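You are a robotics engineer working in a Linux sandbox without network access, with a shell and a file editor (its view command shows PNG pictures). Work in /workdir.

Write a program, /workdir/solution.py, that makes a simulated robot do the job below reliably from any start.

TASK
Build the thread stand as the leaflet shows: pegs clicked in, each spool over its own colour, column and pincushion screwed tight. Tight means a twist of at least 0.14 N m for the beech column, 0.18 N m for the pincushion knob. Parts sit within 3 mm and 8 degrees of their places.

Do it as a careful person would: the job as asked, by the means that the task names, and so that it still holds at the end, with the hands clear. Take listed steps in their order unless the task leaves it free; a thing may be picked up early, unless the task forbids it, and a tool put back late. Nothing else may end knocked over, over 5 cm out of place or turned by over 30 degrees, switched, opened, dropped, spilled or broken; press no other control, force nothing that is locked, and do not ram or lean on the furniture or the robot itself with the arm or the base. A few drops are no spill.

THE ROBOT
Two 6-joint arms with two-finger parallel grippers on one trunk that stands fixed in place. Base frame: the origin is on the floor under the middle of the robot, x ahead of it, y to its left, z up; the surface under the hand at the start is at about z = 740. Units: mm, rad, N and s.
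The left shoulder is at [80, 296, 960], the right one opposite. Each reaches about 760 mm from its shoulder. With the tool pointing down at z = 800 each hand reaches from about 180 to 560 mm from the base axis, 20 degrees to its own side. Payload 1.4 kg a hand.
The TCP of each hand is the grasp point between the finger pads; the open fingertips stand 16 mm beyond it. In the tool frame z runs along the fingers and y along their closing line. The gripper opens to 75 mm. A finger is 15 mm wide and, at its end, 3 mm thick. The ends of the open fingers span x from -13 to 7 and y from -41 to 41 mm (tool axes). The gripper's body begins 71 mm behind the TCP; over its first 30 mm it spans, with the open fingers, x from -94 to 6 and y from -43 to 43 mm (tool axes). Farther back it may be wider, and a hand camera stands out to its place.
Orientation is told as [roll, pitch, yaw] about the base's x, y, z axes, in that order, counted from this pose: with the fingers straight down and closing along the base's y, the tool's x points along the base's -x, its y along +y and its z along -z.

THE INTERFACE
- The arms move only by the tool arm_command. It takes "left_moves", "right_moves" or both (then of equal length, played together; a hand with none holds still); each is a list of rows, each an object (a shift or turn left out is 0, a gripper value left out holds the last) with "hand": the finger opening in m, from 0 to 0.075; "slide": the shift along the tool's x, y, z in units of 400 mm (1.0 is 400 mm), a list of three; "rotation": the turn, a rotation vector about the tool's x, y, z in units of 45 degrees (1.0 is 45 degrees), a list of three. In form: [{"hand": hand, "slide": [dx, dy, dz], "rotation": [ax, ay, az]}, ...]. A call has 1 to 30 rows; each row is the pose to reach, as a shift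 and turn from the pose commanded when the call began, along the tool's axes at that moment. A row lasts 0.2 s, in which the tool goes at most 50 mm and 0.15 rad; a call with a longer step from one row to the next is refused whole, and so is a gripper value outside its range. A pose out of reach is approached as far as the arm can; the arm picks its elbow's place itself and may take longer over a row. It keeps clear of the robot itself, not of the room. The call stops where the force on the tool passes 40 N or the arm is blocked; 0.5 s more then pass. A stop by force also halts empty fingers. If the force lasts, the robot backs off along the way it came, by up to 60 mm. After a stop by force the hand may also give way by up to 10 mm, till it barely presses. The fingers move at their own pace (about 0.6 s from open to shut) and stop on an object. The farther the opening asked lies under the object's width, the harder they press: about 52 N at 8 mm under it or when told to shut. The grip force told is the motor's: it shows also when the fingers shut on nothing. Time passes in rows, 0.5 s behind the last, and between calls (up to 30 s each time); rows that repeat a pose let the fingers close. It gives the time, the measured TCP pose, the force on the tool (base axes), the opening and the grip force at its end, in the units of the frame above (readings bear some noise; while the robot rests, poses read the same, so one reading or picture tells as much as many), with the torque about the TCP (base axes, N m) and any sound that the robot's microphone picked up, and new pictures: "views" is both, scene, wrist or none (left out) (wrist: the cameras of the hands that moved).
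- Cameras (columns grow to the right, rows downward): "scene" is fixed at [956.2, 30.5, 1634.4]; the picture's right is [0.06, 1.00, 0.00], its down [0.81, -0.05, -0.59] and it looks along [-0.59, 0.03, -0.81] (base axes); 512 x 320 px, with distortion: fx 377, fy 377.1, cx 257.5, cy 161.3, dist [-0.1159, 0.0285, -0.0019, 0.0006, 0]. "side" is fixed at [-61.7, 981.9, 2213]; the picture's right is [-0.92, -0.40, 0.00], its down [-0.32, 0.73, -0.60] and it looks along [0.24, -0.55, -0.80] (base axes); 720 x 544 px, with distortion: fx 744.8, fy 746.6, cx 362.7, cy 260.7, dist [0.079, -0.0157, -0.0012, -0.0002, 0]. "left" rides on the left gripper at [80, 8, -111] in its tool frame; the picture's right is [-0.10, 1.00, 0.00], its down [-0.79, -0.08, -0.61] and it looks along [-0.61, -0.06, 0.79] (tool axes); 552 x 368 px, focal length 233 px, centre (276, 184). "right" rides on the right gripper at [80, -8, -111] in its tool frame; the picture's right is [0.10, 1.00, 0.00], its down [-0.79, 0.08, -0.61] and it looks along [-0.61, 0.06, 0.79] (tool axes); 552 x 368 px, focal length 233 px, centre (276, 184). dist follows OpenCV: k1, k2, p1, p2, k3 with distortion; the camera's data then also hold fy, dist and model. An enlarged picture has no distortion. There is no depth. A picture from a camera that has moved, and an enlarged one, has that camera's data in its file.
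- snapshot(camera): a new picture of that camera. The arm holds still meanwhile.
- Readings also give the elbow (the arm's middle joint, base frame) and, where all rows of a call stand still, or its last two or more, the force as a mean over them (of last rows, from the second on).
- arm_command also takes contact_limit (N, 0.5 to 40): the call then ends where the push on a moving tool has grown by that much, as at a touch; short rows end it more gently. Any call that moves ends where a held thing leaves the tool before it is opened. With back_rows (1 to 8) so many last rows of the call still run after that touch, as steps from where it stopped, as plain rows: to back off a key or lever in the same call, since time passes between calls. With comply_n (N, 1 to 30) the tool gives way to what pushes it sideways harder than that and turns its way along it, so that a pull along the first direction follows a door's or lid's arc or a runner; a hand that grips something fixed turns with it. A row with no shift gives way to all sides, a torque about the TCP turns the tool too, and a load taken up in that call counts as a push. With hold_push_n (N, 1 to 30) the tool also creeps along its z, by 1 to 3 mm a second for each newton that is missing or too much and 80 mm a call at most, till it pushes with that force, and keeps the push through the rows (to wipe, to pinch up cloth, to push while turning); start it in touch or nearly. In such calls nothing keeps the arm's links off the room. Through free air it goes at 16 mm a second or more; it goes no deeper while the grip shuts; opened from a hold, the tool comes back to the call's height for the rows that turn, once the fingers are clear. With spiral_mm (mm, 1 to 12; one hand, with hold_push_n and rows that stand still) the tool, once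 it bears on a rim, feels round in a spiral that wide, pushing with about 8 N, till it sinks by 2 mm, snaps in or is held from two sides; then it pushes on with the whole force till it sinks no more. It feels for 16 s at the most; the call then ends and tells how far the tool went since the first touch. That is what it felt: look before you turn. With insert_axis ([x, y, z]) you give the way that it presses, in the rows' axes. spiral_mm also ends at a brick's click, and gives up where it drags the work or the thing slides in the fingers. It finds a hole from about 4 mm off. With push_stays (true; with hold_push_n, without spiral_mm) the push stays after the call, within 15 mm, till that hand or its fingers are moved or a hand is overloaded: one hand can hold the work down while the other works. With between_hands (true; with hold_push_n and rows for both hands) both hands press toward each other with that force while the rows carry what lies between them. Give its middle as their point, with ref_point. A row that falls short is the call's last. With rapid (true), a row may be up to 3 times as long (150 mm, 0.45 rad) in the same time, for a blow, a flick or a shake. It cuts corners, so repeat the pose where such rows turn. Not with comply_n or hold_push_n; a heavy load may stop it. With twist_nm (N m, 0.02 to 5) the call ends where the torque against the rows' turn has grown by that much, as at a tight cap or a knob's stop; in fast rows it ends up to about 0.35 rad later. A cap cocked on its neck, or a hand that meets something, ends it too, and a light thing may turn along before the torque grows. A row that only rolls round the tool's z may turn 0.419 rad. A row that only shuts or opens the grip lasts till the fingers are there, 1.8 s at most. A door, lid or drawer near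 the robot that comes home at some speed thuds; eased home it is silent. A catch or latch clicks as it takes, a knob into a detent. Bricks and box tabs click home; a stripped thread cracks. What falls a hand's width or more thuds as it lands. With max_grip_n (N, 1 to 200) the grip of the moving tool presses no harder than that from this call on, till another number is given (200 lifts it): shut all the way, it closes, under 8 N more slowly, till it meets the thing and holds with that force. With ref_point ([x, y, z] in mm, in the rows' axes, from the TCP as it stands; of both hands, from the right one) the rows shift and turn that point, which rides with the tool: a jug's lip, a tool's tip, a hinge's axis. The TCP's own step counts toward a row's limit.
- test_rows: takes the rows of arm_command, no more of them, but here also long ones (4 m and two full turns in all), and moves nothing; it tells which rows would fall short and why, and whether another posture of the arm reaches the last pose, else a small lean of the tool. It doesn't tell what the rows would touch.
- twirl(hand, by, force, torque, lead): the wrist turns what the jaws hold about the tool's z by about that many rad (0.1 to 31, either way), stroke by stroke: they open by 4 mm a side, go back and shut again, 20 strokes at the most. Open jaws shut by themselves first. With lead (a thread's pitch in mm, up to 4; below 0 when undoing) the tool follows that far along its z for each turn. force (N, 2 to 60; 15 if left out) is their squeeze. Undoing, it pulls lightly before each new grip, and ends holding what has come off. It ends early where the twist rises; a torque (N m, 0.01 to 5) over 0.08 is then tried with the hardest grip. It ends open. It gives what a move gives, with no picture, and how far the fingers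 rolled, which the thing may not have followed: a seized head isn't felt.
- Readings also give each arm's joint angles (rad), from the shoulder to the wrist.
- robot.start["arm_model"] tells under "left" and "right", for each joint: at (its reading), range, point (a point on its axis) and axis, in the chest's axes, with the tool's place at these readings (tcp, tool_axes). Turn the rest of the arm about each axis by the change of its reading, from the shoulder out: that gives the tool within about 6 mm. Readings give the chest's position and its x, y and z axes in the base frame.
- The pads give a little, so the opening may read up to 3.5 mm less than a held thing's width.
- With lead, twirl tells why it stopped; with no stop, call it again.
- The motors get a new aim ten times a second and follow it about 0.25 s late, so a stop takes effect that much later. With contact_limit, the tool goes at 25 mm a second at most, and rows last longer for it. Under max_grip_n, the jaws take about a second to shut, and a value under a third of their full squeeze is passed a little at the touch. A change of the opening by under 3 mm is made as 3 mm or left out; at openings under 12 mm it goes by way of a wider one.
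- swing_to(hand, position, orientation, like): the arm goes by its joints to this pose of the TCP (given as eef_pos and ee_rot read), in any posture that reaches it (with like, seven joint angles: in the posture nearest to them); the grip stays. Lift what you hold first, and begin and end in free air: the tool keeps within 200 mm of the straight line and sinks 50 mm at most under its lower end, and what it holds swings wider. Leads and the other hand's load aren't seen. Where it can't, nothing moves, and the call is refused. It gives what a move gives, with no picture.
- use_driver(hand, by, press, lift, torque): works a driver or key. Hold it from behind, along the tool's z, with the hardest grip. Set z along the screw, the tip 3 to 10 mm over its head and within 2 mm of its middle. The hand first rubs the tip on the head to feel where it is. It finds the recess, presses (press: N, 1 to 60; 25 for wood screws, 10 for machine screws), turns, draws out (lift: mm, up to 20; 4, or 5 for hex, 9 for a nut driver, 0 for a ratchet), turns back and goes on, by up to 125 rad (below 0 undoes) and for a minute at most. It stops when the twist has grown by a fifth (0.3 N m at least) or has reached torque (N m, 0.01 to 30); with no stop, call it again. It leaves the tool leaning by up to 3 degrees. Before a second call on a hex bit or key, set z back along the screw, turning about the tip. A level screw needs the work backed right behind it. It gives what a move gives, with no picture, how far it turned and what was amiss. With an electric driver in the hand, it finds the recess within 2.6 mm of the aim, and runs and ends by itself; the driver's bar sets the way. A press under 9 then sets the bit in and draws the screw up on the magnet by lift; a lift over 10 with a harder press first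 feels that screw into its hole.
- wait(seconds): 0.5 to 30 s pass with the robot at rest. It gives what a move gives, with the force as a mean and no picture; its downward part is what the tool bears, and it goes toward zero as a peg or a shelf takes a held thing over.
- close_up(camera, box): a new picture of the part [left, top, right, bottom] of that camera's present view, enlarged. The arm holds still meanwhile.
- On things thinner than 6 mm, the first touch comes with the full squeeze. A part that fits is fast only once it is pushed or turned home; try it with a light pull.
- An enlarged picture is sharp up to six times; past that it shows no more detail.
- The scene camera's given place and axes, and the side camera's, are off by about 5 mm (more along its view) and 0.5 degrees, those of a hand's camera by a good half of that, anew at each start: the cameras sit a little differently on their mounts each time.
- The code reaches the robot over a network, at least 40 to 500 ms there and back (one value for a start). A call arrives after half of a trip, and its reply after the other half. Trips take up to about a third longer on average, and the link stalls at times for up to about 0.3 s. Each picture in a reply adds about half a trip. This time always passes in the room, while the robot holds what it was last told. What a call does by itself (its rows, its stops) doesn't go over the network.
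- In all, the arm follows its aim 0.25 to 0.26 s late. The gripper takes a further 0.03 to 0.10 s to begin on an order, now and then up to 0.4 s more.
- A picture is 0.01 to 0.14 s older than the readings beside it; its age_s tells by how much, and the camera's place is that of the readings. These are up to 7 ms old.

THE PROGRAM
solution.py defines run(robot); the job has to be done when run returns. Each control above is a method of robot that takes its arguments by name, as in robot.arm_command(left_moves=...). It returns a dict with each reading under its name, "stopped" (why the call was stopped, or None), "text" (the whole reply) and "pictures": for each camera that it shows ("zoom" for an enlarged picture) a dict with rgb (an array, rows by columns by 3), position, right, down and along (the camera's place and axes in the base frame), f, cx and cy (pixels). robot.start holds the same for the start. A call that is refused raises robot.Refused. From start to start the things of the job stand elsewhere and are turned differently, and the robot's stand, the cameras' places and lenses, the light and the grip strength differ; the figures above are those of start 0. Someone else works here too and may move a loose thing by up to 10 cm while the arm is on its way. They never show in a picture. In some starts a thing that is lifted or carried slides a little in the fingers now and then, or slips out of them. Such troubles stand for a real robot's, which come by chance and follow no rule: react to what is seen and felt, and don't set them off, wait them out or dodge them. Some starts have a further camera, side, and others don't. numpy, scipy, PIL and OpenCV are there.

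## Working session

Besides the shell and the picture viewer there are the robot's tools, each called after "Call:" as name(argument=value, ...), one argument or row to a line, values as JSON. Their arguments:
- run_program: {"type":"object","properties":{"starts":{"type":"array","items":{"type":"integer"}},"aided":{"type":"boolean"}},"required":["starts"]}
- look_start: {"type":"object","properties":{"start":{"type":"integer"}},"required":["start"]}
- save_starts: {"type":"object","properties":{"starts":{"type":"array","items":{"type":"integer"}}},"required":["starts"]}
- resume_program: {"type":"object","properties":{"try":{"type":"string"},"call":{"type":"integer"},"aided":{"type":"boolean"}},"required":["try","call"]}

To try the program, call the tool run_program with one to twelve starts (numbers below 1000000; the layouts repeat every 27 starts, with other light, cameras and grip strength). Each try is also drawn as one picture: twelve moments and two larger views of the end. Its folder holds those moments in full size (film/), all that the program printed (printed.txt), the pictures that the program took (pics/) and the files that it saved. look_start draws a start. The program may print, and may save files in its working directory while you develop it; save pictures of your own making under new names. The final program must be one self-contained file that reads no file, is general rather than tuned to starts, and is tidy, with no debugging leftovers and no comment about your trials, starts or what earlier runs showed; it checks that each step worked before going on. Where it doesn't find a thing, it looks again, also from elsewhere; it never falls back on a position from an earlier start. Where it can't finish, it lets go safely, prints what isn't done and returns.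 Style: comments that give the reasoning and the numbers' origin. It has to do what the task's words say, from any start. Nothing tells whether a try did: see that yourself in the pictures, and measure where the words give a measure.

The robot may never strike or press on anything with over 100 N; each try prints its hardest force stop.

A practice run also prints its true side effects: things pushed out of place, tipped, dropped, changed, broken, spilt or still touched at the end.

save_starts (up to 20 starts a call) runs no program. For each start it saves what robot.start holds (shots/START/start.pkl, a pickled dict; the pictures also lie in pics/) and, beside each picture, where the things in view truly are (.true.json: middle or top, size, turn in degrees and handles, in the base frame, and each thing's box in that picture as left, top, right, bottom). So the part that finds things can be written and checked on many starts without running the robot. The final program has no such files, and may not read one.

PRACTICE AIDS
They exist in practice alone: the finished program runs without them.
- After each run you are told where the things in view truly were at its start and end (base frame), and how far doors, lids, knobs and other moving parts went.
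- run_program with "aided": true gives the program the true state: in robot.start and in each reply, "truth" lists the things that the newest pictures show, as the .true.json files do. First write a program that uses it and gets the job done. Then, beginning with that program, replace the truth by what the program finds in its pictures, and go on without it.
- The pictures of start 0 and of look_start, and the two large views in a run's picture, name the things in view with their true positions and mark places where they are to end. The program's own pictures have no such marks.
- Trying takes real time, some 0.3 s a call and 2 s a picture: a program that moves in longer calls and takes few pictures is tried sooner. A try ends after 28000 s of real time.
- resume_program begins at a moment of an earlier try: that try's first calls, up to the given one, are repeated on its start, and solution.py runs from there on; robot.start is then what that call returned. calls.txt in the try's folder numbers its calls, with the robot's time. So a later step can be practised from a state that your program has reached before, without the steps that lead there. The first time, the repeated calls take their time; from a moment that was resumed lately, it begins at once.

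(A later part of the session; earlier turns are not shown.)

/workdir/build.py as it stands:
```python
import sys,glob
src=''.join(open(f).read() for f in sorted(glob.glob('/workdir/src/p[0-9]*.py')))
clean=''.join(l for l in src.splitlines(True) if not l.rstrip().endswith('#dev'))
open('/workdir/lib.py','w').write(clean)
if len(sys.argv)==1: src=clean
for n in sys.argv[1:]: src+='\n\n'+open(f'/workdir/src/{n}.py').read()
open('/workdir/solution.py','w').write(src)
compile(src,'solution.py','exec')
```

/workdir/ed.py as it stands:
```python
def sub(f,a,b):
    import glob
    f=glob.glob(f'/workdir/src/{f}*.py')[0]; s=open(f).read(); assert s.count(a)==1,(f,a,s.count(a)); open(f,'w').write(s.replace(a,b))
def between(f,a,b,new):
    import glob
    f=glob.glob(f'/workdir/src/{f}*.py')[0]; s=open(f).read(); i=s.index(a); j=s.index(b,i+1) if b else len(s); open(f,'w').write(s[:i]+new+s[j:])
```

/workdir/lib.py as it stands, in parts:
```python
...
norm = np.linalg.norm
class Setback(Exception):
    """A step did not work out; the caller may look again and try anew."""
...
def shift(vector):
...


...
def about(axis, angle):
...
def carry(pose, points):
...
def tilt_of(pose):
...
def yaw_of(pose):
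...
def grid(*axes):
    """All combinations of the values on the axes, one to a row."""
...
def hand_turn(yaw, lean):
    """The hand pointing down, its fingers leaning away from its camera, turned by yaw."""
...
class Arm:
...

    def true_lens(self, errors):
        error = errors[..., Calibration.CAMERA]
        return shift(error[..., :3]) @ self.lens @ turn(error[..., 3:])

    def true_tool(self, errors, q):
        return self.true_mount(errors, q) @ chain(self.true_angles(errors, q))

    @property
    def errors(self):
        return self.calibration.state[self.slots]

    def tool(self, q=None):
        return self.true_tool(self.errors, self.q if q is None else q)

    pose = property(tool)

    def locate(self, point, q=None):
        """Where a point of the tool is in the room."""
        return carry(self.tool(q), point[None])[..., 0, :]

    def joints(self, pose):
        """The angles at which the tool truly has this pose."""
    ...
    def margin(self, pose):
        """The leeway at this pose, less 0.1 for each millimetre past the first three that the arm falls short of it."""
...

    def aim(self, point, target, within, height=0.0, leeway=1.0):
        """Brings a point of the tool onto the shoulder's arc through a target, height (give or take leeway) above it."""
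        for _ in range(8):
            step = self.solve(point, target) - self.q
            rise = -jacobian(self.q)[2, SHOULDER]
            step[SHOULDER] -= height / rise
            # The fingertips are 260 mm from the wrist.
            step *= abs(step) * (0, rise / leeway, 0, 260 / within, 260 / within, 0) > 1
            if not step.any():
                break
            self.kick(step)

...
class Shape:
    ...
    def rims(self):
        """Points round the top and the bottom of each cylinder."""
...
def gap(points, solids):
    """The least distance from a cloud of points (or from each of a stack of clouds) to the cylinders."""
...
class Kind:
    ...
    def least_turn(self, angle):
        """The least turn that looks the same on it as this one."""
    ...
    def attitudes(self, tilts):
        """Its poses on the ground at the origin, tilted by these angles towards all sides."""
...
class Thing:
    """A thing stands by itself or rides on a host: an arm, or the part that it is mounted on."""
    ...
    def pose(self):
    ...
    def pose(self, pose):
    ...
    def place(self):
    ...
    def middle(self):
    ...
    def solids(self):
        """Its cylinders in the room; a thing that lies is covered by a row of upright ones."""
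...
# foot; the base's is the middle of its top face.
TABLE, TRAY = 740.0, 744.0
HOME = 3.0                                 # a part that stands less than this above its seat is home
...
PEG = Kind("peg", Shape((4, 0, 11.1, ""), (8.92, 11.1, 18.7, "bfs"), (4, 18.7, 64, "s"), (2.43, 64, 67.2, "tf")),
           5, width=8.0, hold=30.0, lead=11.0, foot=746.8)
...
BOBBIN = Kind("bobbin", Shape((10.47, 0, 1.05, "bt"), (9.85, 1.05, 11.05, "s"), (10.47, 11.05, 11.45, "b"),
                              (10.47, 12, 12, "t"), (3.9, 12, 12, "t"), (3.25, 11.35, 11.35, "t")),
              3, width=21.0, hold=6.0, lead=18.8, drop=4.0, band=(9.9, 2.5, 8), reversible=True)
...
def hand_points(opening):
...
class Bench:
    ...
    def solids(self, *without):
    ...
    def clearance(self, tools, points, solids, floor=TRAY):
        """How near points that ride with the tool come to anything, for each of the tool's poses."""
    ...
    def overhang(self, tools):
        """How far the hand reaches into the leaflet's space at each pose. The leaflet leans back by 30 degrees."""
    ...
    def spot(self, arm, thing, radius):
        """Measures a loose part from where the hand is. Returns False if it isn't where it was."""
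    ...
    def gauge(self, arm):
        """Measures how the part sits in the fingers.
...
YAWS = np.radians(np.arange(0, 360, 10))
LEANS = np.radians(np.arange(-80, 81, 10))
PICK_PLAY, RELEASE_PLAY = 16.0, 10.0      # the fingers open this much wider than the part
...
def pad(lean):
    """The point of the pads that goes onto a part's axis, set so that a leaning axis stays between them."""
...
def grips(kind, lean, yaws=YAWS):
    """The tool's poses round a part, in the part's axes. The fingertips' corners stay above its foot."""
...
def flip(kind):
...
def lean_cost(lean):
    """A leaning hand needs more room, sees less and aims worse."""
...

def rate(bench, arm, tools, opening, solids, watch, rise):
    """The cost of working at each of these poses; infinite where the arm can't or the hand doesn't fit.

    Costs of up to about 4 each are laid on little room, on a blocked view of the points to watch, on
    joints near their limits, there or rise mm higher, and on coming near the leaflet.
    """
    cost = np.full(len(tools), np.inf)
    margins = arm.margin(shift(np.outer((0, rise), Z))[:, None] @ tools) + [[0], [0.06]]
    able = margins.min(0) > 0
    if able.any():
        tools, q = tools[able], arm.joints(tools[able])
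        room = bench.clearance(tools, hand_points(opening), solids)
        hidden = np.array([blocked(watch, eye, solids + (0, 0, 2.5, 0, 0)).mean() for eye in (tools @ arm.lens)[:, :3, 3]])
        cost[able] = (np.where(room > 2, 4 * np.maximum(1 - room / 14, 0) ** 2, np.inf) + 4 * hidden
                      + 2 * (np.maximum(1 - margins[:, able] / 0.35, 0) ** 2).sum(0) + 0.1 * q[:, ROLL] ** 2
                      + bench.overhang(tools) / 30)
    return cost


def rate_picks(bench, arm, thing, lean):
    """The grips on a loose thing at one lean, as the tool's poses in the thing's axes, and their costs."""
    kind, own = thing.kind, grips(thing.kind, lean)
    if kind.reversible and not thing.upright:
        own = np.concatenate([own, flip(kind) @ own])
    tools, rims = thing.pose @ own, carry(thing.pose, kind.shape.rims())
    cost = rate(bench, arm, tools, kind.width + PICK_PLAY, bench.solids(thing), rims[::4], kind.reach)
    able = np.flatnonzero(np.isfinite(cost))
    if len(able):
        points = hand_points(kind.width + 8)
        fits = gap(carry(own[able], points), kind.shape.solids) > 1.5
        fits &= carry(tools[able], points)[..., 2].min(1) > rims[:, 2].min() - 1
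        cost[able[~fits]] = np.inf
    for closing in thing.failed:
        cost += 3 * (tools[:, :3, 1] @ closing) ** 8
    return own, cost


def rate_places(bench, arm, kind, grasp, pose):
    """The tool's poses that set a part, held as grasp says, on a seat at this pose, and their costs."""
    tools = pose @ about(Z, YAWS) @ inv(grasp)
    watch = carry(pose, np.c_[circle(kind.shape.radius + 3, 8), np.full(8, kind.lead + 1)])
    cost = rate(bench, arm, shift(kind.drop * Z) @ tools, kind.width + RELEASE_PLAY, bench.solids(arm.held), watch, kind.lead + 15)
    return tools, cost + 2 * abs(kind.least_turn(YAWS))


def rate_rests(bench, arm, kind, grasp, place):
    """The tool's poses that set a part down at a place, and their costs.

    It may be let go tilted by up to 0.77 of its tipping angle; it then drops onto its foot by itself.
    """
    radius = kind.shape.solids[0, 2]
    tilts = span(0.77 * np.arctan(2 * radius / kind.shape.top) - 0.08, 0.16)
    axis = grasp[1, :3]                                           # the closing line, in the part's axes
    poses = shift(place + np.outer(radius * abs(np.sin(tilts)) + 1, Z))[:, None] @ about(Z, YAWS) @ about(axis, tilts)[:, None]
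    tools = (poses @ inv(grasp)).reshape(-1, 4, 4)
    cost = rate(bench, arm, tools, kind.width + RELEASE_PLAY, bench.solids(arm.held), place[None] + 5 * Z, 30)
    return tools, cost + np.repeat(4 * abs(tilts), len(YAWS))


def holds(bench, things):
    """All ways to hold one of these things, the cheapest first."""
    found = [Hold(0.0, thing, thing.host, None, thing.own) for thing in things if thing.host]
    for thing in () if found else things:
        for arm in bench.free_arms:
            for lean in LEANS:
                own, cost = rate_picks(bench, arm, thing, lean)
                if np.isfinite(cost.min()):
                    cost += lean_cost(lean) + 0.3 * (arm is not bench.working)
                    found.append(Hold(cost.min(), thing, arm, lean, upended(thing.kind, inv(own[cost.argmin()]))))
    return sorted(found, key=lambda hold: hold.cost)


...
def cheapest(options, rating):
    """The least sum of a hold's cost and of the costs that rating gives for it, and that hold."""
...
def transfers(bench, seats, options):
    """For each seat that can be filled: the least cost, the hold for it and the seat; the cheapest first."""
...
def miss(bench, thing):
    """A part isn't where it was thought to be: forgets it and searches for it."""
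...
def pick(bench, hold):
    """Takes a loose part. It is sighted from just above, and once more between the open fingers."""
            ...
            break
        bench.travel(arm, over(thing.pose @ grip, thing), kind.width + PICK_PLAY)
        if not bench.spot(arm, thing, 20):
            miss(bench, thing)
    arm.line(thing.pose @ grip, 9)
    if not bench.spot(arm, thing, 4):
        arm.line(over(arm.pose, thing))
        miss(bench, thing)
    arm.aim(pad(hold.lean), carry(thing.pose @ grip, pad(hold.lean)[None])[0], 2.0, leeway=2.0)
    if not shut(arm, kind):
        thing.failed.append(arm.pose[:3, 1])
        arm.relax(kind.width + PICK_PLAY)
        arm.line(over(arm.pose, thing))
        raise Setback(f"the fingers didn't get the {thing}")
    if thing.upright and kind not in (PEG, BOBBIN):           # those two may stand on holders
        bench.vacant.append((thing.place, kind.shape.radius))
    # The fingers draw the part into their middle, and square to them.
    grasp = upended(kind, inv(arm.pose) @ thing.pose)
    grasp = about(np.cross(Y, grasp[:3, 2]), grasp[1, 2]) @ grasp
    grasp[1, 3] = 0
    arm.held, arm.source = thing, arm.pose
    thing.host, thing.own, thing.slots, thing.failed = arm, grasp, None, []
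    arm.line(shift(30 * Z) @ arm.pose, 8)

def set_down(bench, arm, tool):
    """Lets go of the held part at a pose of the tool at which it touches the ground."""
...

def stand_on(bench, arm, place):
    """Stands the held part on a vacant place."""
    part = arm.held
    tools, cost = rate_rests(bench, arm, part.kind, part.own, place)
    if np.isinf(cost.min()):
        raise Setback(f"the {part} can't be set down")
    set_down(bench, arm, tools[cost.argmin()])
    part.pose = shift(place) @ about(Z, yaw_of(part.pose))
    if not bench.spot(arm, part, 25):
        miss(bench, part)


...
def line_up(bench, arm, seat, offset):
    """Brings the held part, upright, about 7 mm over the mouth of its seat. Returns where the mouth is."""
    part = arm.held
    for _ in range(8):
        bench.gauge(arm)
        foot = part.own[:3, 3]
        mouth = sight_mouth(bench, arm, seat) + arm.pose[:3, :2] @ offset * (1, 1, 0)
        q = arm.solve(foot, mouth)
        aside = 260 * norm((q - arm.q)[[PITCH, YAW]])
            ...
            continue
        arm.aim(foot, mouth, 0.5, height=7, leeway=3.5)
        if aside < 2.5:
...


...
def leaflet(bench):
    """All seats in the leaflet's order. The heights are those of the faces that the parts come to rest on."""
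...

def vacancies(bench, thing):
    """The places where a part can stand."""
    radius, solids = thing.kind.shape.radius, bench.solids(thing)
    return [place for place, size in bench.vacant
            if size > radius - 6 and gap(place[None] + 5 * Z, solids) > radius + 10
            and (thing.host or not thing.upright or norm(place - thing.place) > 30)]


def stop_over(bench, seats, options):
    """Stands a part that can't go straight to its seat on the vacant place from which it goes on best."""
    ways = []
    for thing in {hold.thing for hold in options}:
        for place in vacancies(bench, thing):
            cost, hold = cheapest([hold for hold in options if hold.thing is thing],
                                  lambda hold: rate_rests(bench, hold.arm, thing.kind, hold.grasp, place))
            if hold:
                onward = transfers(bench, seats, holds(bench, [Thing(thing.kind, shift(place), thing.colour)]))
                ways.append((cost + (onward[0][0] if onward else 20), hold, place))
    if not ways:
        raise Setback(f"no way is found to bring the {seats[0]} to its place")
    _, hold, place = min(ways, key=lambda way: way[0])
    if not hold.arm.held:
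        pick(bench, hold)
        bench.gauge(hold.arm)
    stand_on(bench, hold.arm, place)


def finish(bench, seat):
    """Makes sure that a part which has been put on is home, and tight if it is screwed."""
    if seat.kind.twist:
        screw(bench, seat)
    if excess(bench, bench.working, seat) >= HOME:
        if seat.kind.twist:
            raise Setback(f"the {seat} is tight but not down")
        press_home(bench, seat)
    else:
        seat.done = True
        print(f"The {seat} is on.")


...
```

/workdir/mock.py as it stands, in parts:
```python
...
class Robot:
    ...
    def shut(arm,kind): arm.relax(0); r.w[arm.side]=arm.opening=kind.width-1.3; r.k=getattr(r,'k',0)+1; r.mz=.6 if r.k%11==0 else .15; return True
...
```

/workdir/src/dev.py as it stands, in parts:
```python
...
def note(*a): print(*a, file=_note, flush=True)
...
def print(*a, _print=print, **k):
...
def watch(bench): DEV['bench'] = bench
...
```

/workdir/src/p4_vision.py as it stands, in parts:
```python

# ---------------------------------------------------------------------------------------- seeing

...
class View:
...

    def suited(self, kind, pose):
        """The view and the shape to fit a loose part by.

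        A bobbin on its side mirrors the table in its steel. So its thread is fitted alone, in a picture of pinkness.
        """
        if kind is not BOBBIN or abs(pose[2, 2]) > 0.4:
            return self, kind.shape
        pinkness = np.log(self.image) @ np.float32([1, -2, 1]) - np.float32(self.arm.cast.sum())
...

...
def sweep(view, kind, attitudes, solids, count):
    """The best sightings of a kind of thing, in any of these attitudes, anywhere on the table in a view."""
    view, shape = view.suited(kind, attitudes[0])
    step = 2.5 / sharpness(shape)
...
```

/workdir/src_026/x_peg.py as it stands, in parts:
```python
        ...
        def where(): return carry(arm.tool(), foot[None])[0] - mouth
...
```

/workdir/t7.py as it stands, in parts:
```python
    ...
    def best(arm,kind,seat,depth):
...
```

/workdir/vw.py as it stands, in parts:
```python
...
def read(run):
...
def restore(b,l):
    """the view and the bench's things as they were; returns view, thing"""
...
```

```bash
cd /workdir && for s in 17 10; do echo == $s; grep -v "found\|fingers \(l\|r\)\|base base\|orient\|find base\|spool" runs/028_start$s/notes.txt | sed 's/np.float64//g' | cut -c1-200; done
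```

```text
== 17
      new slots base True
     #32 confirm bobbin sup 0.57 cov 1.00 [ 7.1  1.8 -5.9] [ 3.6 -0.6  7.3] T(507 -225 750 y166 t90)
     #33 spot bobbin sup 0.60 cov 1.00 [-0.6  4.1 -0.1] [ 0.5 -0.1  1.9] T(507 -225 750 y166 t90)
hunted bobbin [ 502.5 -231.4  747.5] 90.57580657894019 T(507 -225 750 y166 t90)
surveyed call 83 t=225 real 284 17
[(array([ 431.8, -338.8,  744. ]), 15), (array([ 416.8, -383.8,  744. ]), 15), (array([ 416.8, -368.8,  744. ]), 15)]
     #34 spot bobbin sup 0.68 cov 1.00 [ 2.6 -4.  -2.1] [ 0.4 -0.1 -0.5] T(507 -225 750 y166 t90)
     #35 spot bobbin sup 0.60 cov 1.00 [ 4.6  1.3 -0.2] [ 1.3 -0.4  0.2] T(507 -225 750 y166 t90)
     #36 spot bobbin sup 0.60 cov 1.00 [-6.1 -7.2  2.7] [ 1.  -0.3  1.3] T(507 -225 750 y166 t90)
[('right', -70, (6.3)), ('right', 80, (8.0)), ('right', -80, (8.0)), ('right', 70, (8.5))]
way 10.595930745308403 1.2217304763960306 [ 431.8 -338.8  744. ]
     #37 spot bobbin sup 0.62 cov 1.00 [-2.1  6.7  0.2] [-3.7  1.  -1.9] T(507 -225 750 y166 t90)
     #38 spot bobbin sup 0.63 cov 1.00 [-1.7 -2.7  0.6] [ 2.2 -0.6  1. ] T(507 -225 750 y166 t90)
     #39 spot bobbin sup 0.60 cov 1.00 [ 1.2  2.7 -0.3] [-2.   0.5 -0.4] T(507 -225 750 y166 t90)
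     #40 spot bobbin sup 0.63 cov 1.00 [-1.1 -2.7  0.4] [ 2.3 -0.6  0.2] T(507 -225 750 y166 t90)
   down [-1.9 -0.  12.6] [ 1.6  0.1 -0.1]
     #41 spot bobbin sup 0.68 cov 1.00 [0.2 0.4 0.8] [-0.1  0.  -0.2] T(507 -225 750 y166 t90)
   aimed [-0.5 -2.6 14.2] [13.7  0.3 -3.1]
   shut bobbin 0.0
PRINT Setback: the fingers didn't get the bobbin.
SETBACK the fingers didn't get the bobbin call 115 t=314 real 403
[('right', -70, (8.1)), ('right', -60, (9.3)), ('right', -80, (9.6)), ('right', 70, (9.7)), ('right', 80, (9.8))]
way 11.739752255929519 1.2217304763960306 [ 431.8 -338.8  744. ]
     #42 spot bobbin sup 0.13 cov 1.00 [17.2 15.2  0.6] [-0.8  0.2  3. ] T(506 -205 750 y116 t90)
PRINT The bobbin isn't where it was expected; looking for it.
     #44 confirm bobbin sup 0.62 cov 1.00 [ 2.1  0.9 -1. ] [-1.3  2.7 -0.9] T(506 -205 750 y116 t90)
     #45 spot bobbin sup 0.66 cov 1.00 [-0.5  2.1 -1.9] [ 0.9 -1.5  1.8] T(506 -205 750 y116 t90)
hunted bobbin [ 495.8 -211.1  750.5] 91.76031121945017 T(506 -205 750 y116 t90)
PRINT Setback: the bobbin has turned up elsewhere.
SETBACK the bobbin has turned up elsewhere call 125 t=350 real 438
[('right', -50, (4.4)), ('right', -60, (4.4)), ('right', -70, (6.0)), ('right', -80, (7.8))]
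way 7.576989935003953 -0.8726646259971648 [ 416.8 -368.8  744. ]
     #46 spot bobbin sup 0.67 cov 1.00 [ 6.6  2.1 -2.1] [ 0.2 -0.6 -1.8] T(506 -205 750 y116 t90)
     #47 spot bobbin sup 0.69 cov 1.00 [ 0.2 -0.1 -0.1] [-0.1  0.1 -0.3] T(506 -205 750 y116 t90)
   down [-1.3  0.8  3.1] [-0.1  0.4  0.2]
     #48 spot bobbin sup 0.50 cov 1.00 [3.  1.  0.8] [-0.4  0.9  1.5] T(506 -205 750 y116 t90)
   aimed [-4.8 -0.4  2.1] [ 0.3 -0.4 -1.4]
   shut bobbin 18.6
     #49 held bobbin sup 0.58 cov 0.70 [ 5.5  0.3 -2.4] [ 0.3 14.8 -0.2] T(503 -204 778 y115 t91)
     #50 spot bobbin sup 0.65 cov 1.00 [0.8 3.7 1.4] [0.3 0.3 0. ] T(426 -361 750 y135 t180)
      new slots bobbin True
PRINT odd left 0 call 150 t=401 real 511
== 10
      new slots base True
     #35 confirm bobbin sup 0.60 cov 1.00 [ 6.  -0.6 -6.9] [4.9 0.9 5. ] T(656 -182 750 y-169 t90)
     #36 spot bobbin sup 0.60 cov 1.00 [-0.2  4.5  0.3] [ 0.8  0.1 -1. ] T(656 -182 750 y-169 t90)
hunted bobbin [ 669.5 -194.1  747.2] 89.74535340563416 T(656 -182 750 y-169 t90)
surveyed call 88 t=269 real 343 17
[(array([ 526.2, -367.5,  744. ]), 15), (array([ 406.2, -307.5,  744. ]), 15), (array([ 511.2, -367.5,  744. ]), 15)]
     #37 spot bobbin sup 0.66 cov 1.00 [ 2.9 -2.4  0.1] [-1.  -0.2  0.6] T(656 -182 750 y-169 t90)
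     #38 spot bobbin sup 0.65 cov 1.00 [0.8 0.7 0.1] [0.7 0.1 1.1] T(656 -182 750 y-169 t90)
     #39 spot bobbin sup 0.65 cov 1.00 [-1.1 -4.1  0.2] [-0.9 -0.2 -0.5] T(656 -182 750 y-169 t90)
[]
PRINT Setback: no way.
SETBACK no way call 94 t=281 real 354
[]
PRINT Setback: no way.
SETBACK no way call 95 t=283 real 355
[]
PRINT Setback: no way.
SETBACK no way call 95 t=283 real 355
PRINT odd left 1 call 95 t=283 real 355
```

```bash
cd /workdir && python3 vw.py 028_start17 35 36 41 48 49 028_start10 39; grep -n "^10[5-9] \|^11[0-2] " runs/028_start17/plays.txt | cut -c1-220;  grep  "^10[3-9] " runs/028_start17/texts.txt | cut -c1-220
```

```text
(368, 552, 3)
52:105 r kick aim 3 -73.7 1025.0 1297.1 990.0 386.4 -1702.0 | 0.0 28.0 0.0 -35.9 0.0 0.0 | -4.0 4.4 -2.0 2.0 14.4 0.1 | -9.2 0.6 4.9
53:106 r kick aim 3 -77.7 1029.5 1295.1 992.0 400.8 -1702.0 | 0.0 28.1 0.0 -36.0 0.0 0.0 | -7.4 6.0 -1.6 0.4 21.4 3.2 | -8.7 0.0 5.0
54:107 r kick aim 3 -85.0 1035.4 1293.5 992.4 422.2 -1698.7 | 0.0 29.5 0.0 -36.1 0.0 0.0 | -7.0 6.3 -1.9 1.5 21.5 5.5 | -9.3 0.5 5.4
55:108 r kick aim 3 -92.1 1041.8 1291.6 993.9 443.7 -1693.2 | 0.0 30.8 0.0 -37.3 0.0 0.0 | -8.3 6.2 0.3 -2.0 25.9 4.0 | -6.5 0.3 5.4
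56:109 r kick aim 3 -100.4 1047.9 1291.9 991.9 469.5 -1689.2 | 0.0 32.7 0.0 -37.4 0.0 0.0 | -9.8 9.9 -2.2 0.2 33.3 7.2 | -6.4 -0.5 5.9
57:110 r kick aim 3 -110.2 1057.8 1289.7 992.0 502.8 -1682.0 | 0.0 34.2 0.0 -37.8 0.0 0.0 | -11.4 12.6 -4.3 3.0 38.1 8.7 | -6.6 -0.8 6.1
58:111 r kick aim 3 -121.6 1070.5 1285.4 995.1 540.9 -1673.3 | 0.0 36.6 0.0 -39.4 0.0 0.0 | -8.8 10.6 -2.1 -0.7 33.1 8.2 | -6.1 -1.2 5.9
59:112 r relax shut 2 -130.4 1081.0 1283.3 994.4 573.9 -1665.1 | 0.0 0.0 0.0 0.0 0.0 0.0 | -0.6 -0.3 1.1 0.0 -2.8 -3.4 | -0.7 1.6 0.7
103 349.3 close_up [] t=None None | 
104 354.8 arm_command [3] t=297.3 None | 
105 359.6 arm_command [3] t=298.7 None | 
106 364.2 arm_command [3] t=300.2 None | 
107 368.7 arm_command [3] t=301.6 None | 
108 373.0 arm_command [3] t=303.1 None | 
109 377.4 arm_command [3] t=304.6 None | 
```

View /workdir/v/m.png

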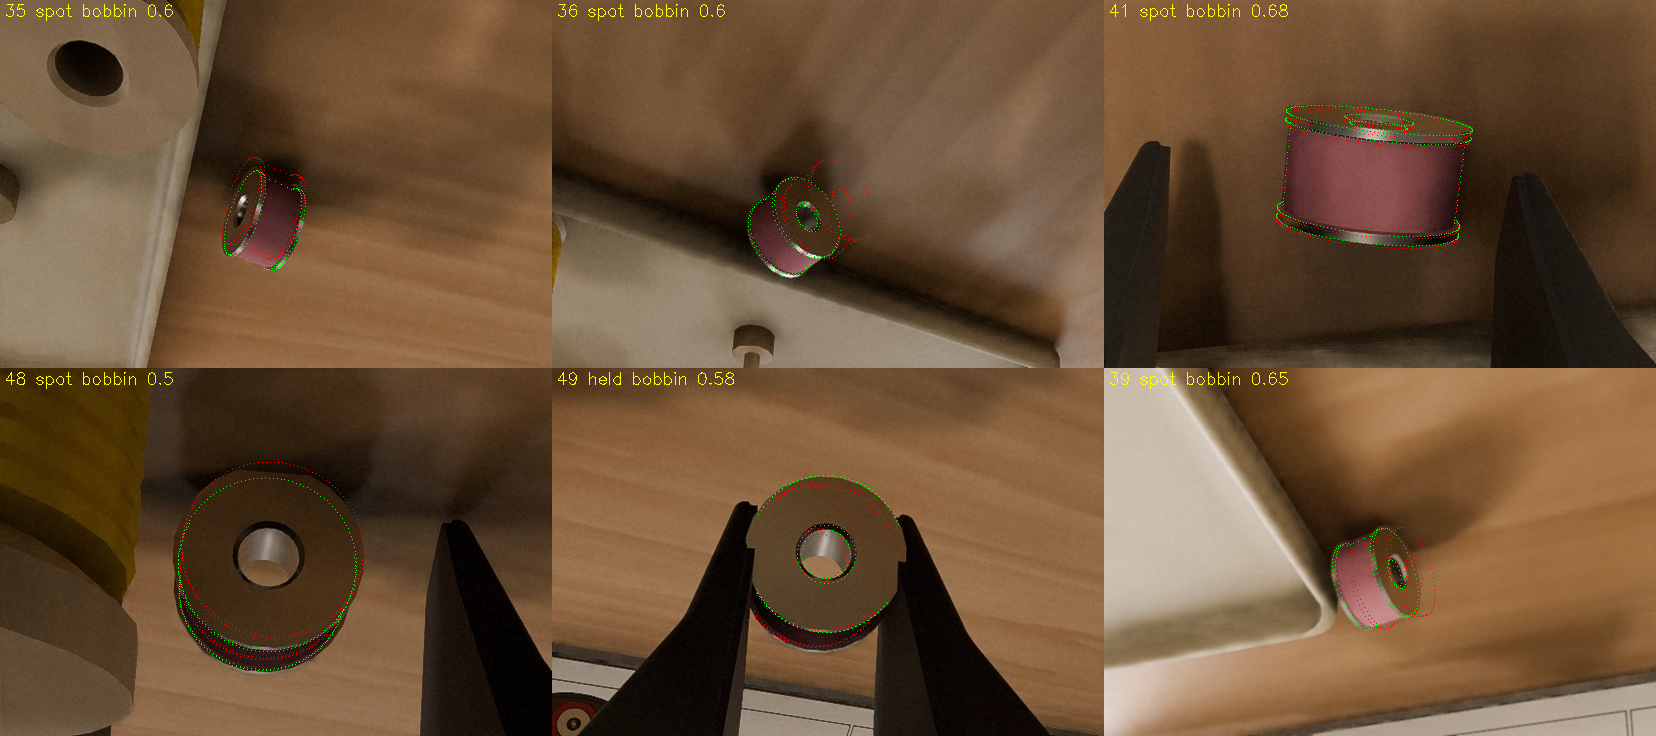

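```bash
cd /workdir && cat > l4.py <<'E'
from vw import *
np.set_printoptions(precision=2,suppress=True,linewidth=200)
b,L=read('028_start10'); v,t=restore(b,L[39]); a=b.arms[1]; b.leaflet=b.base.place[0]+190
print(a.errors, t.middle, t.pose[:3,2], b.base.place)
kind=BOBBIN
for lean in np.radians([-90,-80,-70,-60,80]):
    own=grips(kind,lean); own=np.concatenate([own,flip(kind)@own]); tools=t.pose@own
    m=a.margin(shift(np.outer((0,kind.reach),Z))[:,None]@tools)
    low=carry(tools,hand_points(kind.width+8))[...,2].min(1)-carry(t.pose,kind.shape.rims())[:,2].min()
    room=b.clearance(tools,hand_points(kind.width+16),b.solids(t))
    for i in np.flatnonzero((tools[:,2,2]<-0.6)&(tools[:,0,2]>0.1)): print(round(np.degrees(lean)),tools[i,:3,2],m[:,i],'low %.1f room %.1f'%(low[i],room[i]),a.joints(tools[i]))
E
python3 l4.py
```

```text
[-0.01  0.01  0.01 -0.02  0.   -0.01 -0.    0.    0.    5.06 -5.17  0.43 -0.   -0.01 -0.   -2.54  0.07  2.07  0.    0.    0.    0.    0.    0.    0.    0.    0.  ] [ 672.07 -189.92  747.53] [-0.19  0.98 -0.  ] [437.06 -70.43 762.58]
-90 [ 0.75  0.14 -0.64] [0.45 0.45] low -5.8 room -9.9 [ 0.12  1.06  1.54 -0.32  0.06 -1.51]
-90 [ 0.63  0.12 -0.77] [0.46 0.46] low -4.2 room -4.3 [ 0.12  1.08  1.35  0.03  0.05 -1.5 ]
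-90 [ 0.49  0.09 -0.87] [0.46 0.46] low -2.2 room 1.3 [ 0.12  1.16  1.05  0.41  0.04 -1.5 ]
-90 [ 0.34  0.06 -0.94] [-0.07 -0.16] low 0.3 room 6.8 [ 0.13  1.44  0.42  0.95  0.03 -1.49]
-90 [ 0.17  0.03 -0.98] [-4.01 -4.23] low 3.0 room 10.4 [ 0.13  1.51  0.23  1.24  0.01 -1.49]
-90 [ 0.17  0.03 -0.98] [-3.99 -4.22] low 3.0 room 10.4 [ 0.26  1.51  0.23  1.24 -0.01  1.52]
-90 [ 0.34  0.06 -0.94] [-0.06 -0.15] low 0.3 room 6.8 [ 0.27  1.43  0.43  0.94 -0.02  1.51]
-90 [ 0.49  0.09 -0.87] [0.44 0.44] low -2.2 room 1.3 [ 0.27  1.16  1.05  0.41 -0.03  1.52]
-90 [ 0.63  0.12 -0.77] [0.44 0.44] low -4.2 room -4.3 [ 0.28  1.08  1.35  0.03 -0.05  1.52]
-90 [ 0.75  0.14 -0.64] [0.43 0.43] low -5.8 room -9.9 [ 0.28  1.06  1.54 -0.32 -0.06  1.53]
-80 [ 0.77 -0.03 -0.63] [0.41 0.41] low -7.0 room -11.2 [ 0.18  1.04  1.57 -0.34 -0.16 -1.55]
-80 [ 0.65 -0.05 -0.75] [0.41 0.41] low -5.6 room -5.9 [ 0.18  1.06  1.38  0.02 -0.16 -1.55]
-80 [ 0.52 -0.08 -0.85] [0.41 0.41] low -3.7 room -0.5 [ 0.18  1.14  1.09  0.4  -0.16 -1.55]
-80 [ 0.36 -0.11 -0.93] [ 0.03 -0.03] low -1.4 room 4.8 [ 0.18  1.38  0.52  0.9  -0.17 -1.55]
-80 [ 0.2  -0.14 -0.97] [-3.81 -4.05] low 1.2 room 8.6 [ 0.18  1.5   0.23  1.24 -0.17 -1.55]
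-80 [ 0.14  0.2  -0.97] [-3.81 -4.06] low 1.3 room 8.6 [0.21 1.5  0.23 1.24 0.17 1.57]
-80 [ 0.3   0.23 -0.93] [ 0.03 -0.03] low -1.4 room 4.8 [0.21 1.38 0.52 0.9  0.17 1.57]
-80 [ 0.45  0.26 -0.85] [0.39 0.39] low -3.7 room -0.5 [0.21 1.14 1.09 0.4  0.17 1.57]
-80 [ 0.59  0.29 -0.75] [0.39 0.39] low -5.6 room -5.9 [0.21 1.06 1.38 0.02 0.17 1.57]
-80 [ 0.71  0.31 -0.63] [0.39 0.39] low -7.0 room -11.2 [ 0.21  1.04  1.57 -0.34  0.16  1.57]
-70 [ 0.77 -0.2  -0.6 ] [0.36 0.36] low -8.0 room -12.9 [ 0.25  1.05  1.56 -0.32 -0.38 -1.6 ]
-70 [ 0.66 -0.22 -0.72] [0.36 0.36] low -6.8 room -7.9 [ 0.24  1.06  1.36  0.04 -0.38 -1.6 ]
-70 [ 0.53 -0.25 -0.81] [0.36 0.36] low -5.0 room -2.8 [ 0.24  1.15  1.07  0.43 -0.37 -1.6 ]
-70 [ 0.38 -0.28 -0.88] [-0.03 -0.11] low -2.9 room 2.3 [ 0.24  1.41  0.46  0.95 -0.36 -1.6 ]
-70 [ 0.22 -0.31 -0.93] [-3.98 -4.22] low -0.3 room 7.1 [ 0.24  1.5   0.23  1.26 -0.35 -1.6 ]
-70 [ 0.25  0.4  -0.88] [-0.04 -0.12] low -2.8 room 2.4 [0.15 1.42 0.45 0.95 0.36 1.62]
-70 [ 0.4   0.42 -0.81] [0.34 0.34] low -5.0 room -2.8 [0.15 1.15 1.06 0.43 0.37 1.62]
-70 [ 0.53  0.45 -0.72] [0.34 0.34] low -6.7 room -7.9 [0.15 1.06 1.36 0.04 0.38 1.62]
-70 [ 0.64  0.47 -0.6 ] [0.35 0.35] low -7.9 room -12.9 [ 0.15  1.05  1.56 -0.31  0.39  1.61]
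-60 [ 0.64 -0.39 -0.66] [0.3 0.3] low -7.7 room -10.2 [ 0.3   1.1   1.3   0.11 -0.59 -1.66]
-60 [ 0.52 -0.41 -0.75] [0.29 0.29] low -6.1 room -5.3 [ 0.3   1.2   0.98  0.5  -0.57 -1.67]
-60 [ 0.39 -0.44 -0.81] [-0.33 -0.49] low -4.0 room -0.4 [ 0.29  1.53  0.23  1.09 -0.55 -1.67]
-60 [ 0.24 -0.46 -0.85] [-4.54 -4.74] low -1.4 room 4.4 [ 0.29  1.51  0.23  1.28 -0.53 -1.67]
-60 [ 0.2   0.55 -0.81] [-0.36 -0.52] low -3.9 room -0.4 [0.1  1.53 0.23 1.09 0.55 1.69]
-60 [ 0.33  0.57 -0.75] [0.27 0.27] low -6.0 room -5.3 [0.1  1.2  0.98 0.5  0.57 1.69]
-60 [ 0.45  0.6  -0.66] [0.28 0.28] low -7.6 room -10.2 [0.09 1.1  1.29 0.11 0.59 1.68]
80 [ 0.77 -0.03 -0.63] [0.49 0.49] low -6.8 room -13.9 [ 0.35  1.12  1.44 -0.26 -0.29  1.47]
80 [ 0.65 -0.05 -0.75] [0.5 0.5] low -5.4 room -8.5 [ 0.35  1.14  1.25  0.09 -0.27  1.46]
80 [ 0.52 -0.08 -0.85] [0.44 0.44] low -3.5 room -3.4 [ 0.34  1.24  0.94  0.48 -0.24  1.45]
80 [ 0.36 -0.11 -0.93] [-0.61 -0.73] low -1.2 room 1.7 [ 0.33  1.55  0.23  1.05 -0.22  1.45]
80 [ 0.2  -0.14 -0.97] [-4.66 -4.84] low 1.5 room 6.6 [ 0.33  1.53  0.23  1.24 -0.19  1.45]
80 [ 0.14  0.2  -0.97] [-4.69 -4.87] low 1.5 room 6.7 [ 0.07  1.53  0.23  1.24  0.2  -1.43]
80 [ 0.3   0.23 -0.93] [-0.64 -0.77] low -1.2 room 1.7 [ 0.06  1.55  0.23  1.05  0.22 -1.43]
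80 [ 0.45  0.26 -0.85] [0.44 0.44] low -3.5 room -3.4 [ 0.05  1.24  0.93  0.48  0.25 -1.43]
80 [ 0.59  0.29 -0.75] [0.52 0.52] low -5.4 room -8.4 [ 0.05  1.14  1.24  0.09  0.27 -1.44]
80 [ 0.71  0.31 -0.63] [0.5 0.5] low -6.8 room -13.8 [ 0.04  1.12  1.44 -0.26  0.29 -1.46]
```

```bash
cd /workdir && cat runs/02[46]_start*/notes.txt | grep -A1 "^   down" | grep -v "^--" | paste - - | sed 's/\[/ /g; s/\]/ /g' | awk '{for(i=1;i<=NF;i++) if($i=="cov"){printf "%.0f ", $4-$(i+4)}}'; echo; cat runs/026_start*/notes.txt | grep "^   shut" | awk '{a[$2]=a[$2]" "$3} END{for(k in a) print k, substr(a[k],1,150)}'
```

```text
6 -1 1 -0 -1 -1 1 -3 1 -4 3 3 -1 9 1 -1 -1 0 -0 -2 2 -1 2 -0 -1 1 -1 1 2 1 0 1 -1 -0 3 -2 -1 -0 1 -1 -0 4 -0 1 0 -1 6 -3 -3 -2 -1 2 -1 2 2 2 -2 2 1 4 -1 -1 1 7 1 -2 -2 1 5 -5 2 -3 -1 1 3 0 -0 0 -3 4 1 -0 2 -1 -0 1 -1 -0 -0 0 1 -1 -0 1 -0 -0 3 -1 0 -1 -0 -0 -2 4 0 1 -0 -2 7 -1 -1 -0 
column  25.6 25.7 25.6 25.4 25.6 25.5 25.6 25.6 25.5 26.0 25.7 25.7 25.8 25.7 25.8 25.7 25.7 25.8 25.7 25.7 25.7 25.5 25.6 25.5 25.6 25.6 25.6 25.6 25.5 25.6
shelf  20.0 20.1 19.9 20.1 20.5
bobbin  19.2 19.4 19.8 19.7 19.7 18.5 19.8 19.6 18.4 18.6 19.5 19.5 18.5 18.5
spool  28.7 28.5 28.2 28.9 28.9 28.6 27.9 27.9 28.9 27.9 28.9 28.9 27.9 28.9 28.9 27.7 28.4 28.4 28.1 28.7
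pincushion  38.7 38.5 38.7 38.9 38.5 38.5 38.6 38.7 38.9 38.4 38.5 38.6 38.7 38.9 38.7 38.4 38.4 38.7 38.7 38.9 38.9 38.2 38.9 38.2 38.2 39.1 38.1 38.2 38.8 38.4
peg  6.6 6.8 6.8 6.8 6.6 7.0 6.6 6.8 6.6 6.6 6.7 6.7 6.7 6.7 6.7 6.6 6.6 6.6 6.6 6.6
```

```bash
cd /workdir && cp -r src src_028 && cat > e.py <<'E'
from ed import *
# vision: thread only when seen from the side
sub('p4','''        A bobbin on its side mirrors the table in its steel. So its thread is fitted alone, in a picture of pinkness.
        """
        if kind is not BOBBIN or abs(pose[2, 2]) > 0.4:
''','''        A bobbin on its side mirrors the table in its steel. So unless it faces the camera with a
        flange, its thread is fitted alone, in a picture of pinkness.
        """
        ray = pose[:3, 3] - self.eye
        if kind is not BOBBIN or abs(pose[2, 2]) > 0.4 or abs(pose[:3, 2] @ ray) > facing * norm(ray):
''')
sub('p4','def suited(self, kind, pose):','def suited(self, kind, pose, facing=0.77):')
sub('p4','view.suited(kind, attitudes[0])','view.suited(kind, attitudes[0], facing=1.0)')
sub('p3','TABLE, TRAY = 740.0, 744.0','TABLE, TRAY, RIM = 740.0, 744.0, 760.0     # the heights of the table, and of a tray\'s floor and rim')
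sub('p2','''height=0.0, leeway=1.0):''','''height=0.0, slack=1.0, kicks=8):''')
sub('p2','''height (give or take leeway) above it."""
        for _ in range(8):''','''height (give or take slack) above it."""
        for _ in range(kicks):''')
sub('p2','rise / leeway','rise / slack')
sub('p8','height=7, leeway=3.5','height=7, slack=3.5')
sub('p8','''    arm.aim(pad(hold.lean), carry(thing.pose @ grip, pad(hold.lean)[None])[0], 2.0, leeway=2.0)
''','''    target = carry(thing.pose @ grip, pad(hold.lean)[None])[0]
    arm.aim(pad(hold.lean), target, 2.0, slack=2.0, kicks=4)
''')
sub('p8','''    if not shut(arm, kind):
        thing.failed''','''    if arm.locate(pad(hold.lean))[2] > target[2] + 8 or not shut(arm, kind):     # a tray's rim may stop a finger
        thing.failed''')
sub('p7','LEANS = np.radians(np.arange(-80, 81, 10))','LEANS = np.radians(np.arange(-80, 91, 10))')
sub('p7','''def rate(bench, arm, tools, opening, solids, watch, rise):''','''def slant_cost(tools):
    """Half the cost of each pose's lean, as a part is taken at one pose and left at another."""
    return lean_cost(np.pi - tilt_of(tools)) / 2


def rate(bench, arm, tools, opening, solids, watch, rise):''')
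sub('p7','''    joints near their limits, there or rise mm higher, and on coming near the leaflet.
''','''    joints near their limits, there or rise mm higher, on coming near the leaflet, and on fingers whose
    sloping side lies low enough to catch a tray's rim.
''')
sub('p7','''        room = bench.clearance(tools, hand_points(opening), solids)
''','''        room = bench.clearance(tools, hand_points(opening), solids, min(TRAY, watch[:, 2].min()))
        raking = np.maximum(tools[:, 2, 0], 0) * (carry(tools, pad(0)[None])[:, 0, 2] < RIM)
''')
sub('p7','+ bench.overhang(tools) / 30)','+ bench.overhang(tools) / 30 + 6 * raking)')
between('p7','def rate_picks','def rate_places','''def rate_picks(bench, arm, thing, lean):
    """The grips on a loose thing at one lean, as the tool's poses in the thing's axes, and their costs."""
    kind, own = thing.kind, grips(thing.kind, lean, YAWS if thing.upright else np.r_[YAWS, YAWS + YAWS[1] / 2])
    if kind.reversible and not thing.upright:
        own = np.concatenate([own, flip(kind) @ own])
    tools, rims = thing.pose @ own, carry(thing.pose, kind.shape.rims())
    cost = rate(bench, arm, tools, kind.width + PICK_PLAY, bench.solids(thing), rims[::4], kind.reach) + slant_cost(tools)
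    able = np.isfinite(cost)
    if able.any():
        # The hand has to keep off the rest of the part. A fingertip may just touch the ground beside it.
        points = hand_points(kind.width + 8)
        sunk = np.maximum(rims[:, 2].min() - 1 - carry(tools[able], points)[..., 2].min(1), 0)
        cost[able] += np.where((gap(carry(own[able], points), kind.shape.solids) > 1.5) & (sunk < 2), 2 * sunk, np.inf)
    for closing in thing.failed:
        likeness = tools[:, :3, 1] @ closing
        cost += 4 * likeness ** 8 + 2 * likeness ** 9
    return own, cost


''')
sub('p7','return tools, cost + 2 * abs(kind.least_turn(YAWS))','return tools, cost + slant_cost(tools) + 2 * abs(kind.least_turn(YAWS))')
between('p7','def rate_rests','def holds','''def rate_rests(bench, arm, kind, grasp, place, lying):
    """The tool's poses that stand or lay a part on a place, and their costs.

    To stand, it may be let go tilted by up to 0.77 of its tipping angle; it then drops onto its foot by
    itself. It lies best with its foot away from the shoulder, as a hand that leans outward can then take it.
    """
    tools = hand_turn(*grid(YAWS, LEANS).T)
    poses = tools @ grasp
    middles, lowest = poses[:, :3, 3] + kind.shape.top / 2 * poses[:, :3, 2], carry(poses, kind.shape.rims())[..., 2].min(1)
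    tools = shift(place + Z - np.c_[middles[:, :2], lowest]) @ tools
    outward = (place - arm.mount[:3, 3]) * (1, 1, 0)
    cosines = poses[:, :3, 2] @ (-outward / norm(outward) if lying else Z)
    errors = np.arccos(np.clip(abs(cosines) if kind.reversible else cosines, -1, 1))
    able = abs(poses[:, 2, 2]) < 0.2 if lying else errors < 0.77 * np.arctan(2 * kind.shape.solids[0, 2] / kind.shape.top)
    cost = np.full(len(tools), np.inf)
    if able.any():
        cost[able] = rate(bench, arm, tools[able], kind.width + RELEASE_PLAY, bench.solids(part), place[None] + 5 * Z, 30)
    return tools, cost + slant_cost(tools) + 4 * errors


'''.replace('def rate_rests(bench, arm, kind, grasp','def rate_rests(bench, arm, part, grasp').replace('''    tools = hand_turn(*grid(YAWS, LEANS).T)
''','''    kind, tools = part.kind, hand_turn(*grid(YAWS, LEANS).T)
'''))
sub('p7','cost += lean_cost(lean) + 0.3 * (arm is not bench.working)\n                    found','cost += 0.3 * (arm is not bench.working)\n                    found')
between('p8','def stand_on','# ------','''def rest_on(bench, arm, place, lying):
    """Stands or lays the held part on a vacant place."""
    part = arm.held
    tools, cost = rate_rests(bench, arm, part, part.own, place, lying)
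    if np.isinf(cost.min()):
        raise Setback(f"the {part} can't be set down")
    set_down(bench, arm, tools[cost.argmin()])
    if not lying:
        part.pose = shift(place) @ about(Z, yaw_of(part.pose))
    if not bench.spot(arm, part, 25):
        miss(bench, part)


''')
between('p9','def vacancies','def finish','''def vacancies(bench, thing):
    """The flat places that are free for a part. The one where it has fallen over is among them."""
    radius, solids = thing.kind.shape.radius, bench.solids(thing)
    places = [place for place, size in bench.vacant if size > radius - 6 and gap(place[None] + 5 * Z, solids) > radius + 10]
    if thing.host:
        return places
    return [place for place in places if norm(place - thing.place) > 30] if thing.upright else [thing.ground, *places]


def stop_over(bench, seats, options):
    """Stands a part that can't go straight to its seat on the vacant place from which it goes on best.

    A part that can't be stood up either is laid down anew, in a way that is handier.
    """
    ways = []
    for lying in (True,) if seats[0].kind is PEG else (False, True):
        for thing in {hold.thing for hold in options if not (lying and hold.thing.upright)}:
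            for place in vacancies(bench, thing):
                cost, hold = cheapest([hold for hold in options if hold.thing is thing],
                                      lambda hold: rate_rests(bench, hold.arm, thing, hold.grasp, place, lying))
                if hold and lying:                   # a hand that leans far is at ease 550 mm from its shoulder
                    ways.append((cost + abs(norm((place - hold.arm.mount[:3, 3])[:2]) - 550) / 50, hold, place, lying))
                elif hold:
                    onward = transfers(bench, seats, holds(bench, [Thing(thing.kind, shift(place), thing.colour)]))
                    ways.append((cost + (onward[0][0] if onward else 20), hold, place, lying))
        if ways:
            break
    else:
        raise Setback(f"no way is found to bring the {seats[0]} to its place")
    _, hold, place, lying = min(ways, key=lambda way: way[0])
    note("stop over", hold.thing, hold.arm.side, hold.lean, place, lying)  #dev
    if not hold.arm.held:
        pick(bench, hold)
        bench.gauge(hold.arm)
    rest_on(bench, hold.arm, place, lying)


''')
sub('p3','''    @property
    def upright(self):''','''    @property
    def ground(self):
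        """The point under its middle, as high as its lowest."""
        return np.r_[self.middle[:2], carry(self.pose, self.kind.shape.rims())[:, 2].min()]

    @property
    def upright(self):''')
sub('p8','''    if thing.upright and kind not in (PEG, BOBBIN):           # those two may stand on holders
        bench.vacant.append((thing.place, kind.shape.radius))''','''    if kind is not BOBBIN and not (kind is PEG and thing.upright):        # those may stand on holders
        bench.vacant.append((thing.ground, kind.shape.radius))''')
E
python3 e.py; python3 build.py dev; (python3 mock.py 17 10 3 & python3 mock.py 18 15 21; wait) 2>&1 | cut -c1-600
```

```text
18 t=1143 calls 373 cpu 26 n17 coL30 (0.5) [L0:171] peL10 (0.1) peL10 (0.1) peL0 (0.1) peL0 (0.0) peL0 (0.0) spL40 (1.0) spR30 (0.5) spL30 (0.6) spR20 (0.3) spR20 (0.2) shL20 (0.3) boL20 (1.9) boR40 (2.6) boR30 (2.2) piR30 (0.6) [L0:171] <The thread stand is built.>
17 t=1140 calls 376 cpu 36 n17 coL20 (0.2) [L10:171] peL20 (0.3) peL20 (0.3) peL0 (0.1) peL10 (0.1) peL0 (0.1) spR0 (0.0) spR0 (0.1) spR0 (0.0) spR0 (0.0) spR0 (0.0) shL20 (0.3) boR0 (1.5) boR0 (1.5) boR80 REST boR0 (1.5) piR0 (0.0) [R0:171] <The thread stand is built.>
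15 t=1170 calls 377 cpu 32 n17 coL30 (0.5) [L10:171] peL-10 (0.4) peL10 (0.1) peL0 (0.1) peL0 (0.1) peL0 (0.0) spR30 (1.2) spL30 (0.5) spR20 (0.3) [L10:171] TURN51 spR40 (1.0) spR50 REST spR20 (0.2) shL20 (0.3) boR40 (2.6) boR30 (2.2) boR30 (2.2) piR30 (0.6) [L10:171] <The thread stand is built.>
10 t=1117 calls 363 cpu 34 n17 coL30 (0.5) [R0:171] peR30 (0.6) peL20 (0.6) peL20 (0.3) peL10 (0.1) peL0 (0.1) spR20 (0.3) spR10 (0.1) spR10 (0.1) spR0 (0.1) spR0 (0.1) shL30 (0.6) boR10 (1.7) boR20 (1.9) boR-50 REST boR10 (1.7) piR10 (0.1) [R10:171] <The thread stand is built.>
21 t=999 calls 324 cpu 25 n17 coL20 (0.2) [L30:110] peR40 (1.0) peL30 (0.6) peL30 (0.6) peL10 (0.1) peL10 (0.1) spR30 (0.6) spR30 (0.6) spR10 (0.6) spR10 (0.2) [R30:110] TURN51 spR30 (1.2) shL30 (0.6) boR30 (2.2) boR20 (2.2) boR20 (1.9) piR30 (0.6) [R30:100] <The thread stand is built.>
3 t=1048 calls 341 cpu 25 n17 coL30 (0.5) [L30:130] peR40 (1.0) peL30 (0.6) peL20 (0.3) peL0 (0.2) peL10 (0.1) spR30 (2.3) spR30 (0.6) spR30 (0.6) spR10 (0.4) spR10 (0.1) shL30 (0.6) boR30 (2.2) boR20 (2.1) boR20 (1.9) piR30 (0.6) [R30:110] <The thread stand is built.>
```

```bash
cd /workdir; python3 build.py dev
```

```text
(no output)
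```

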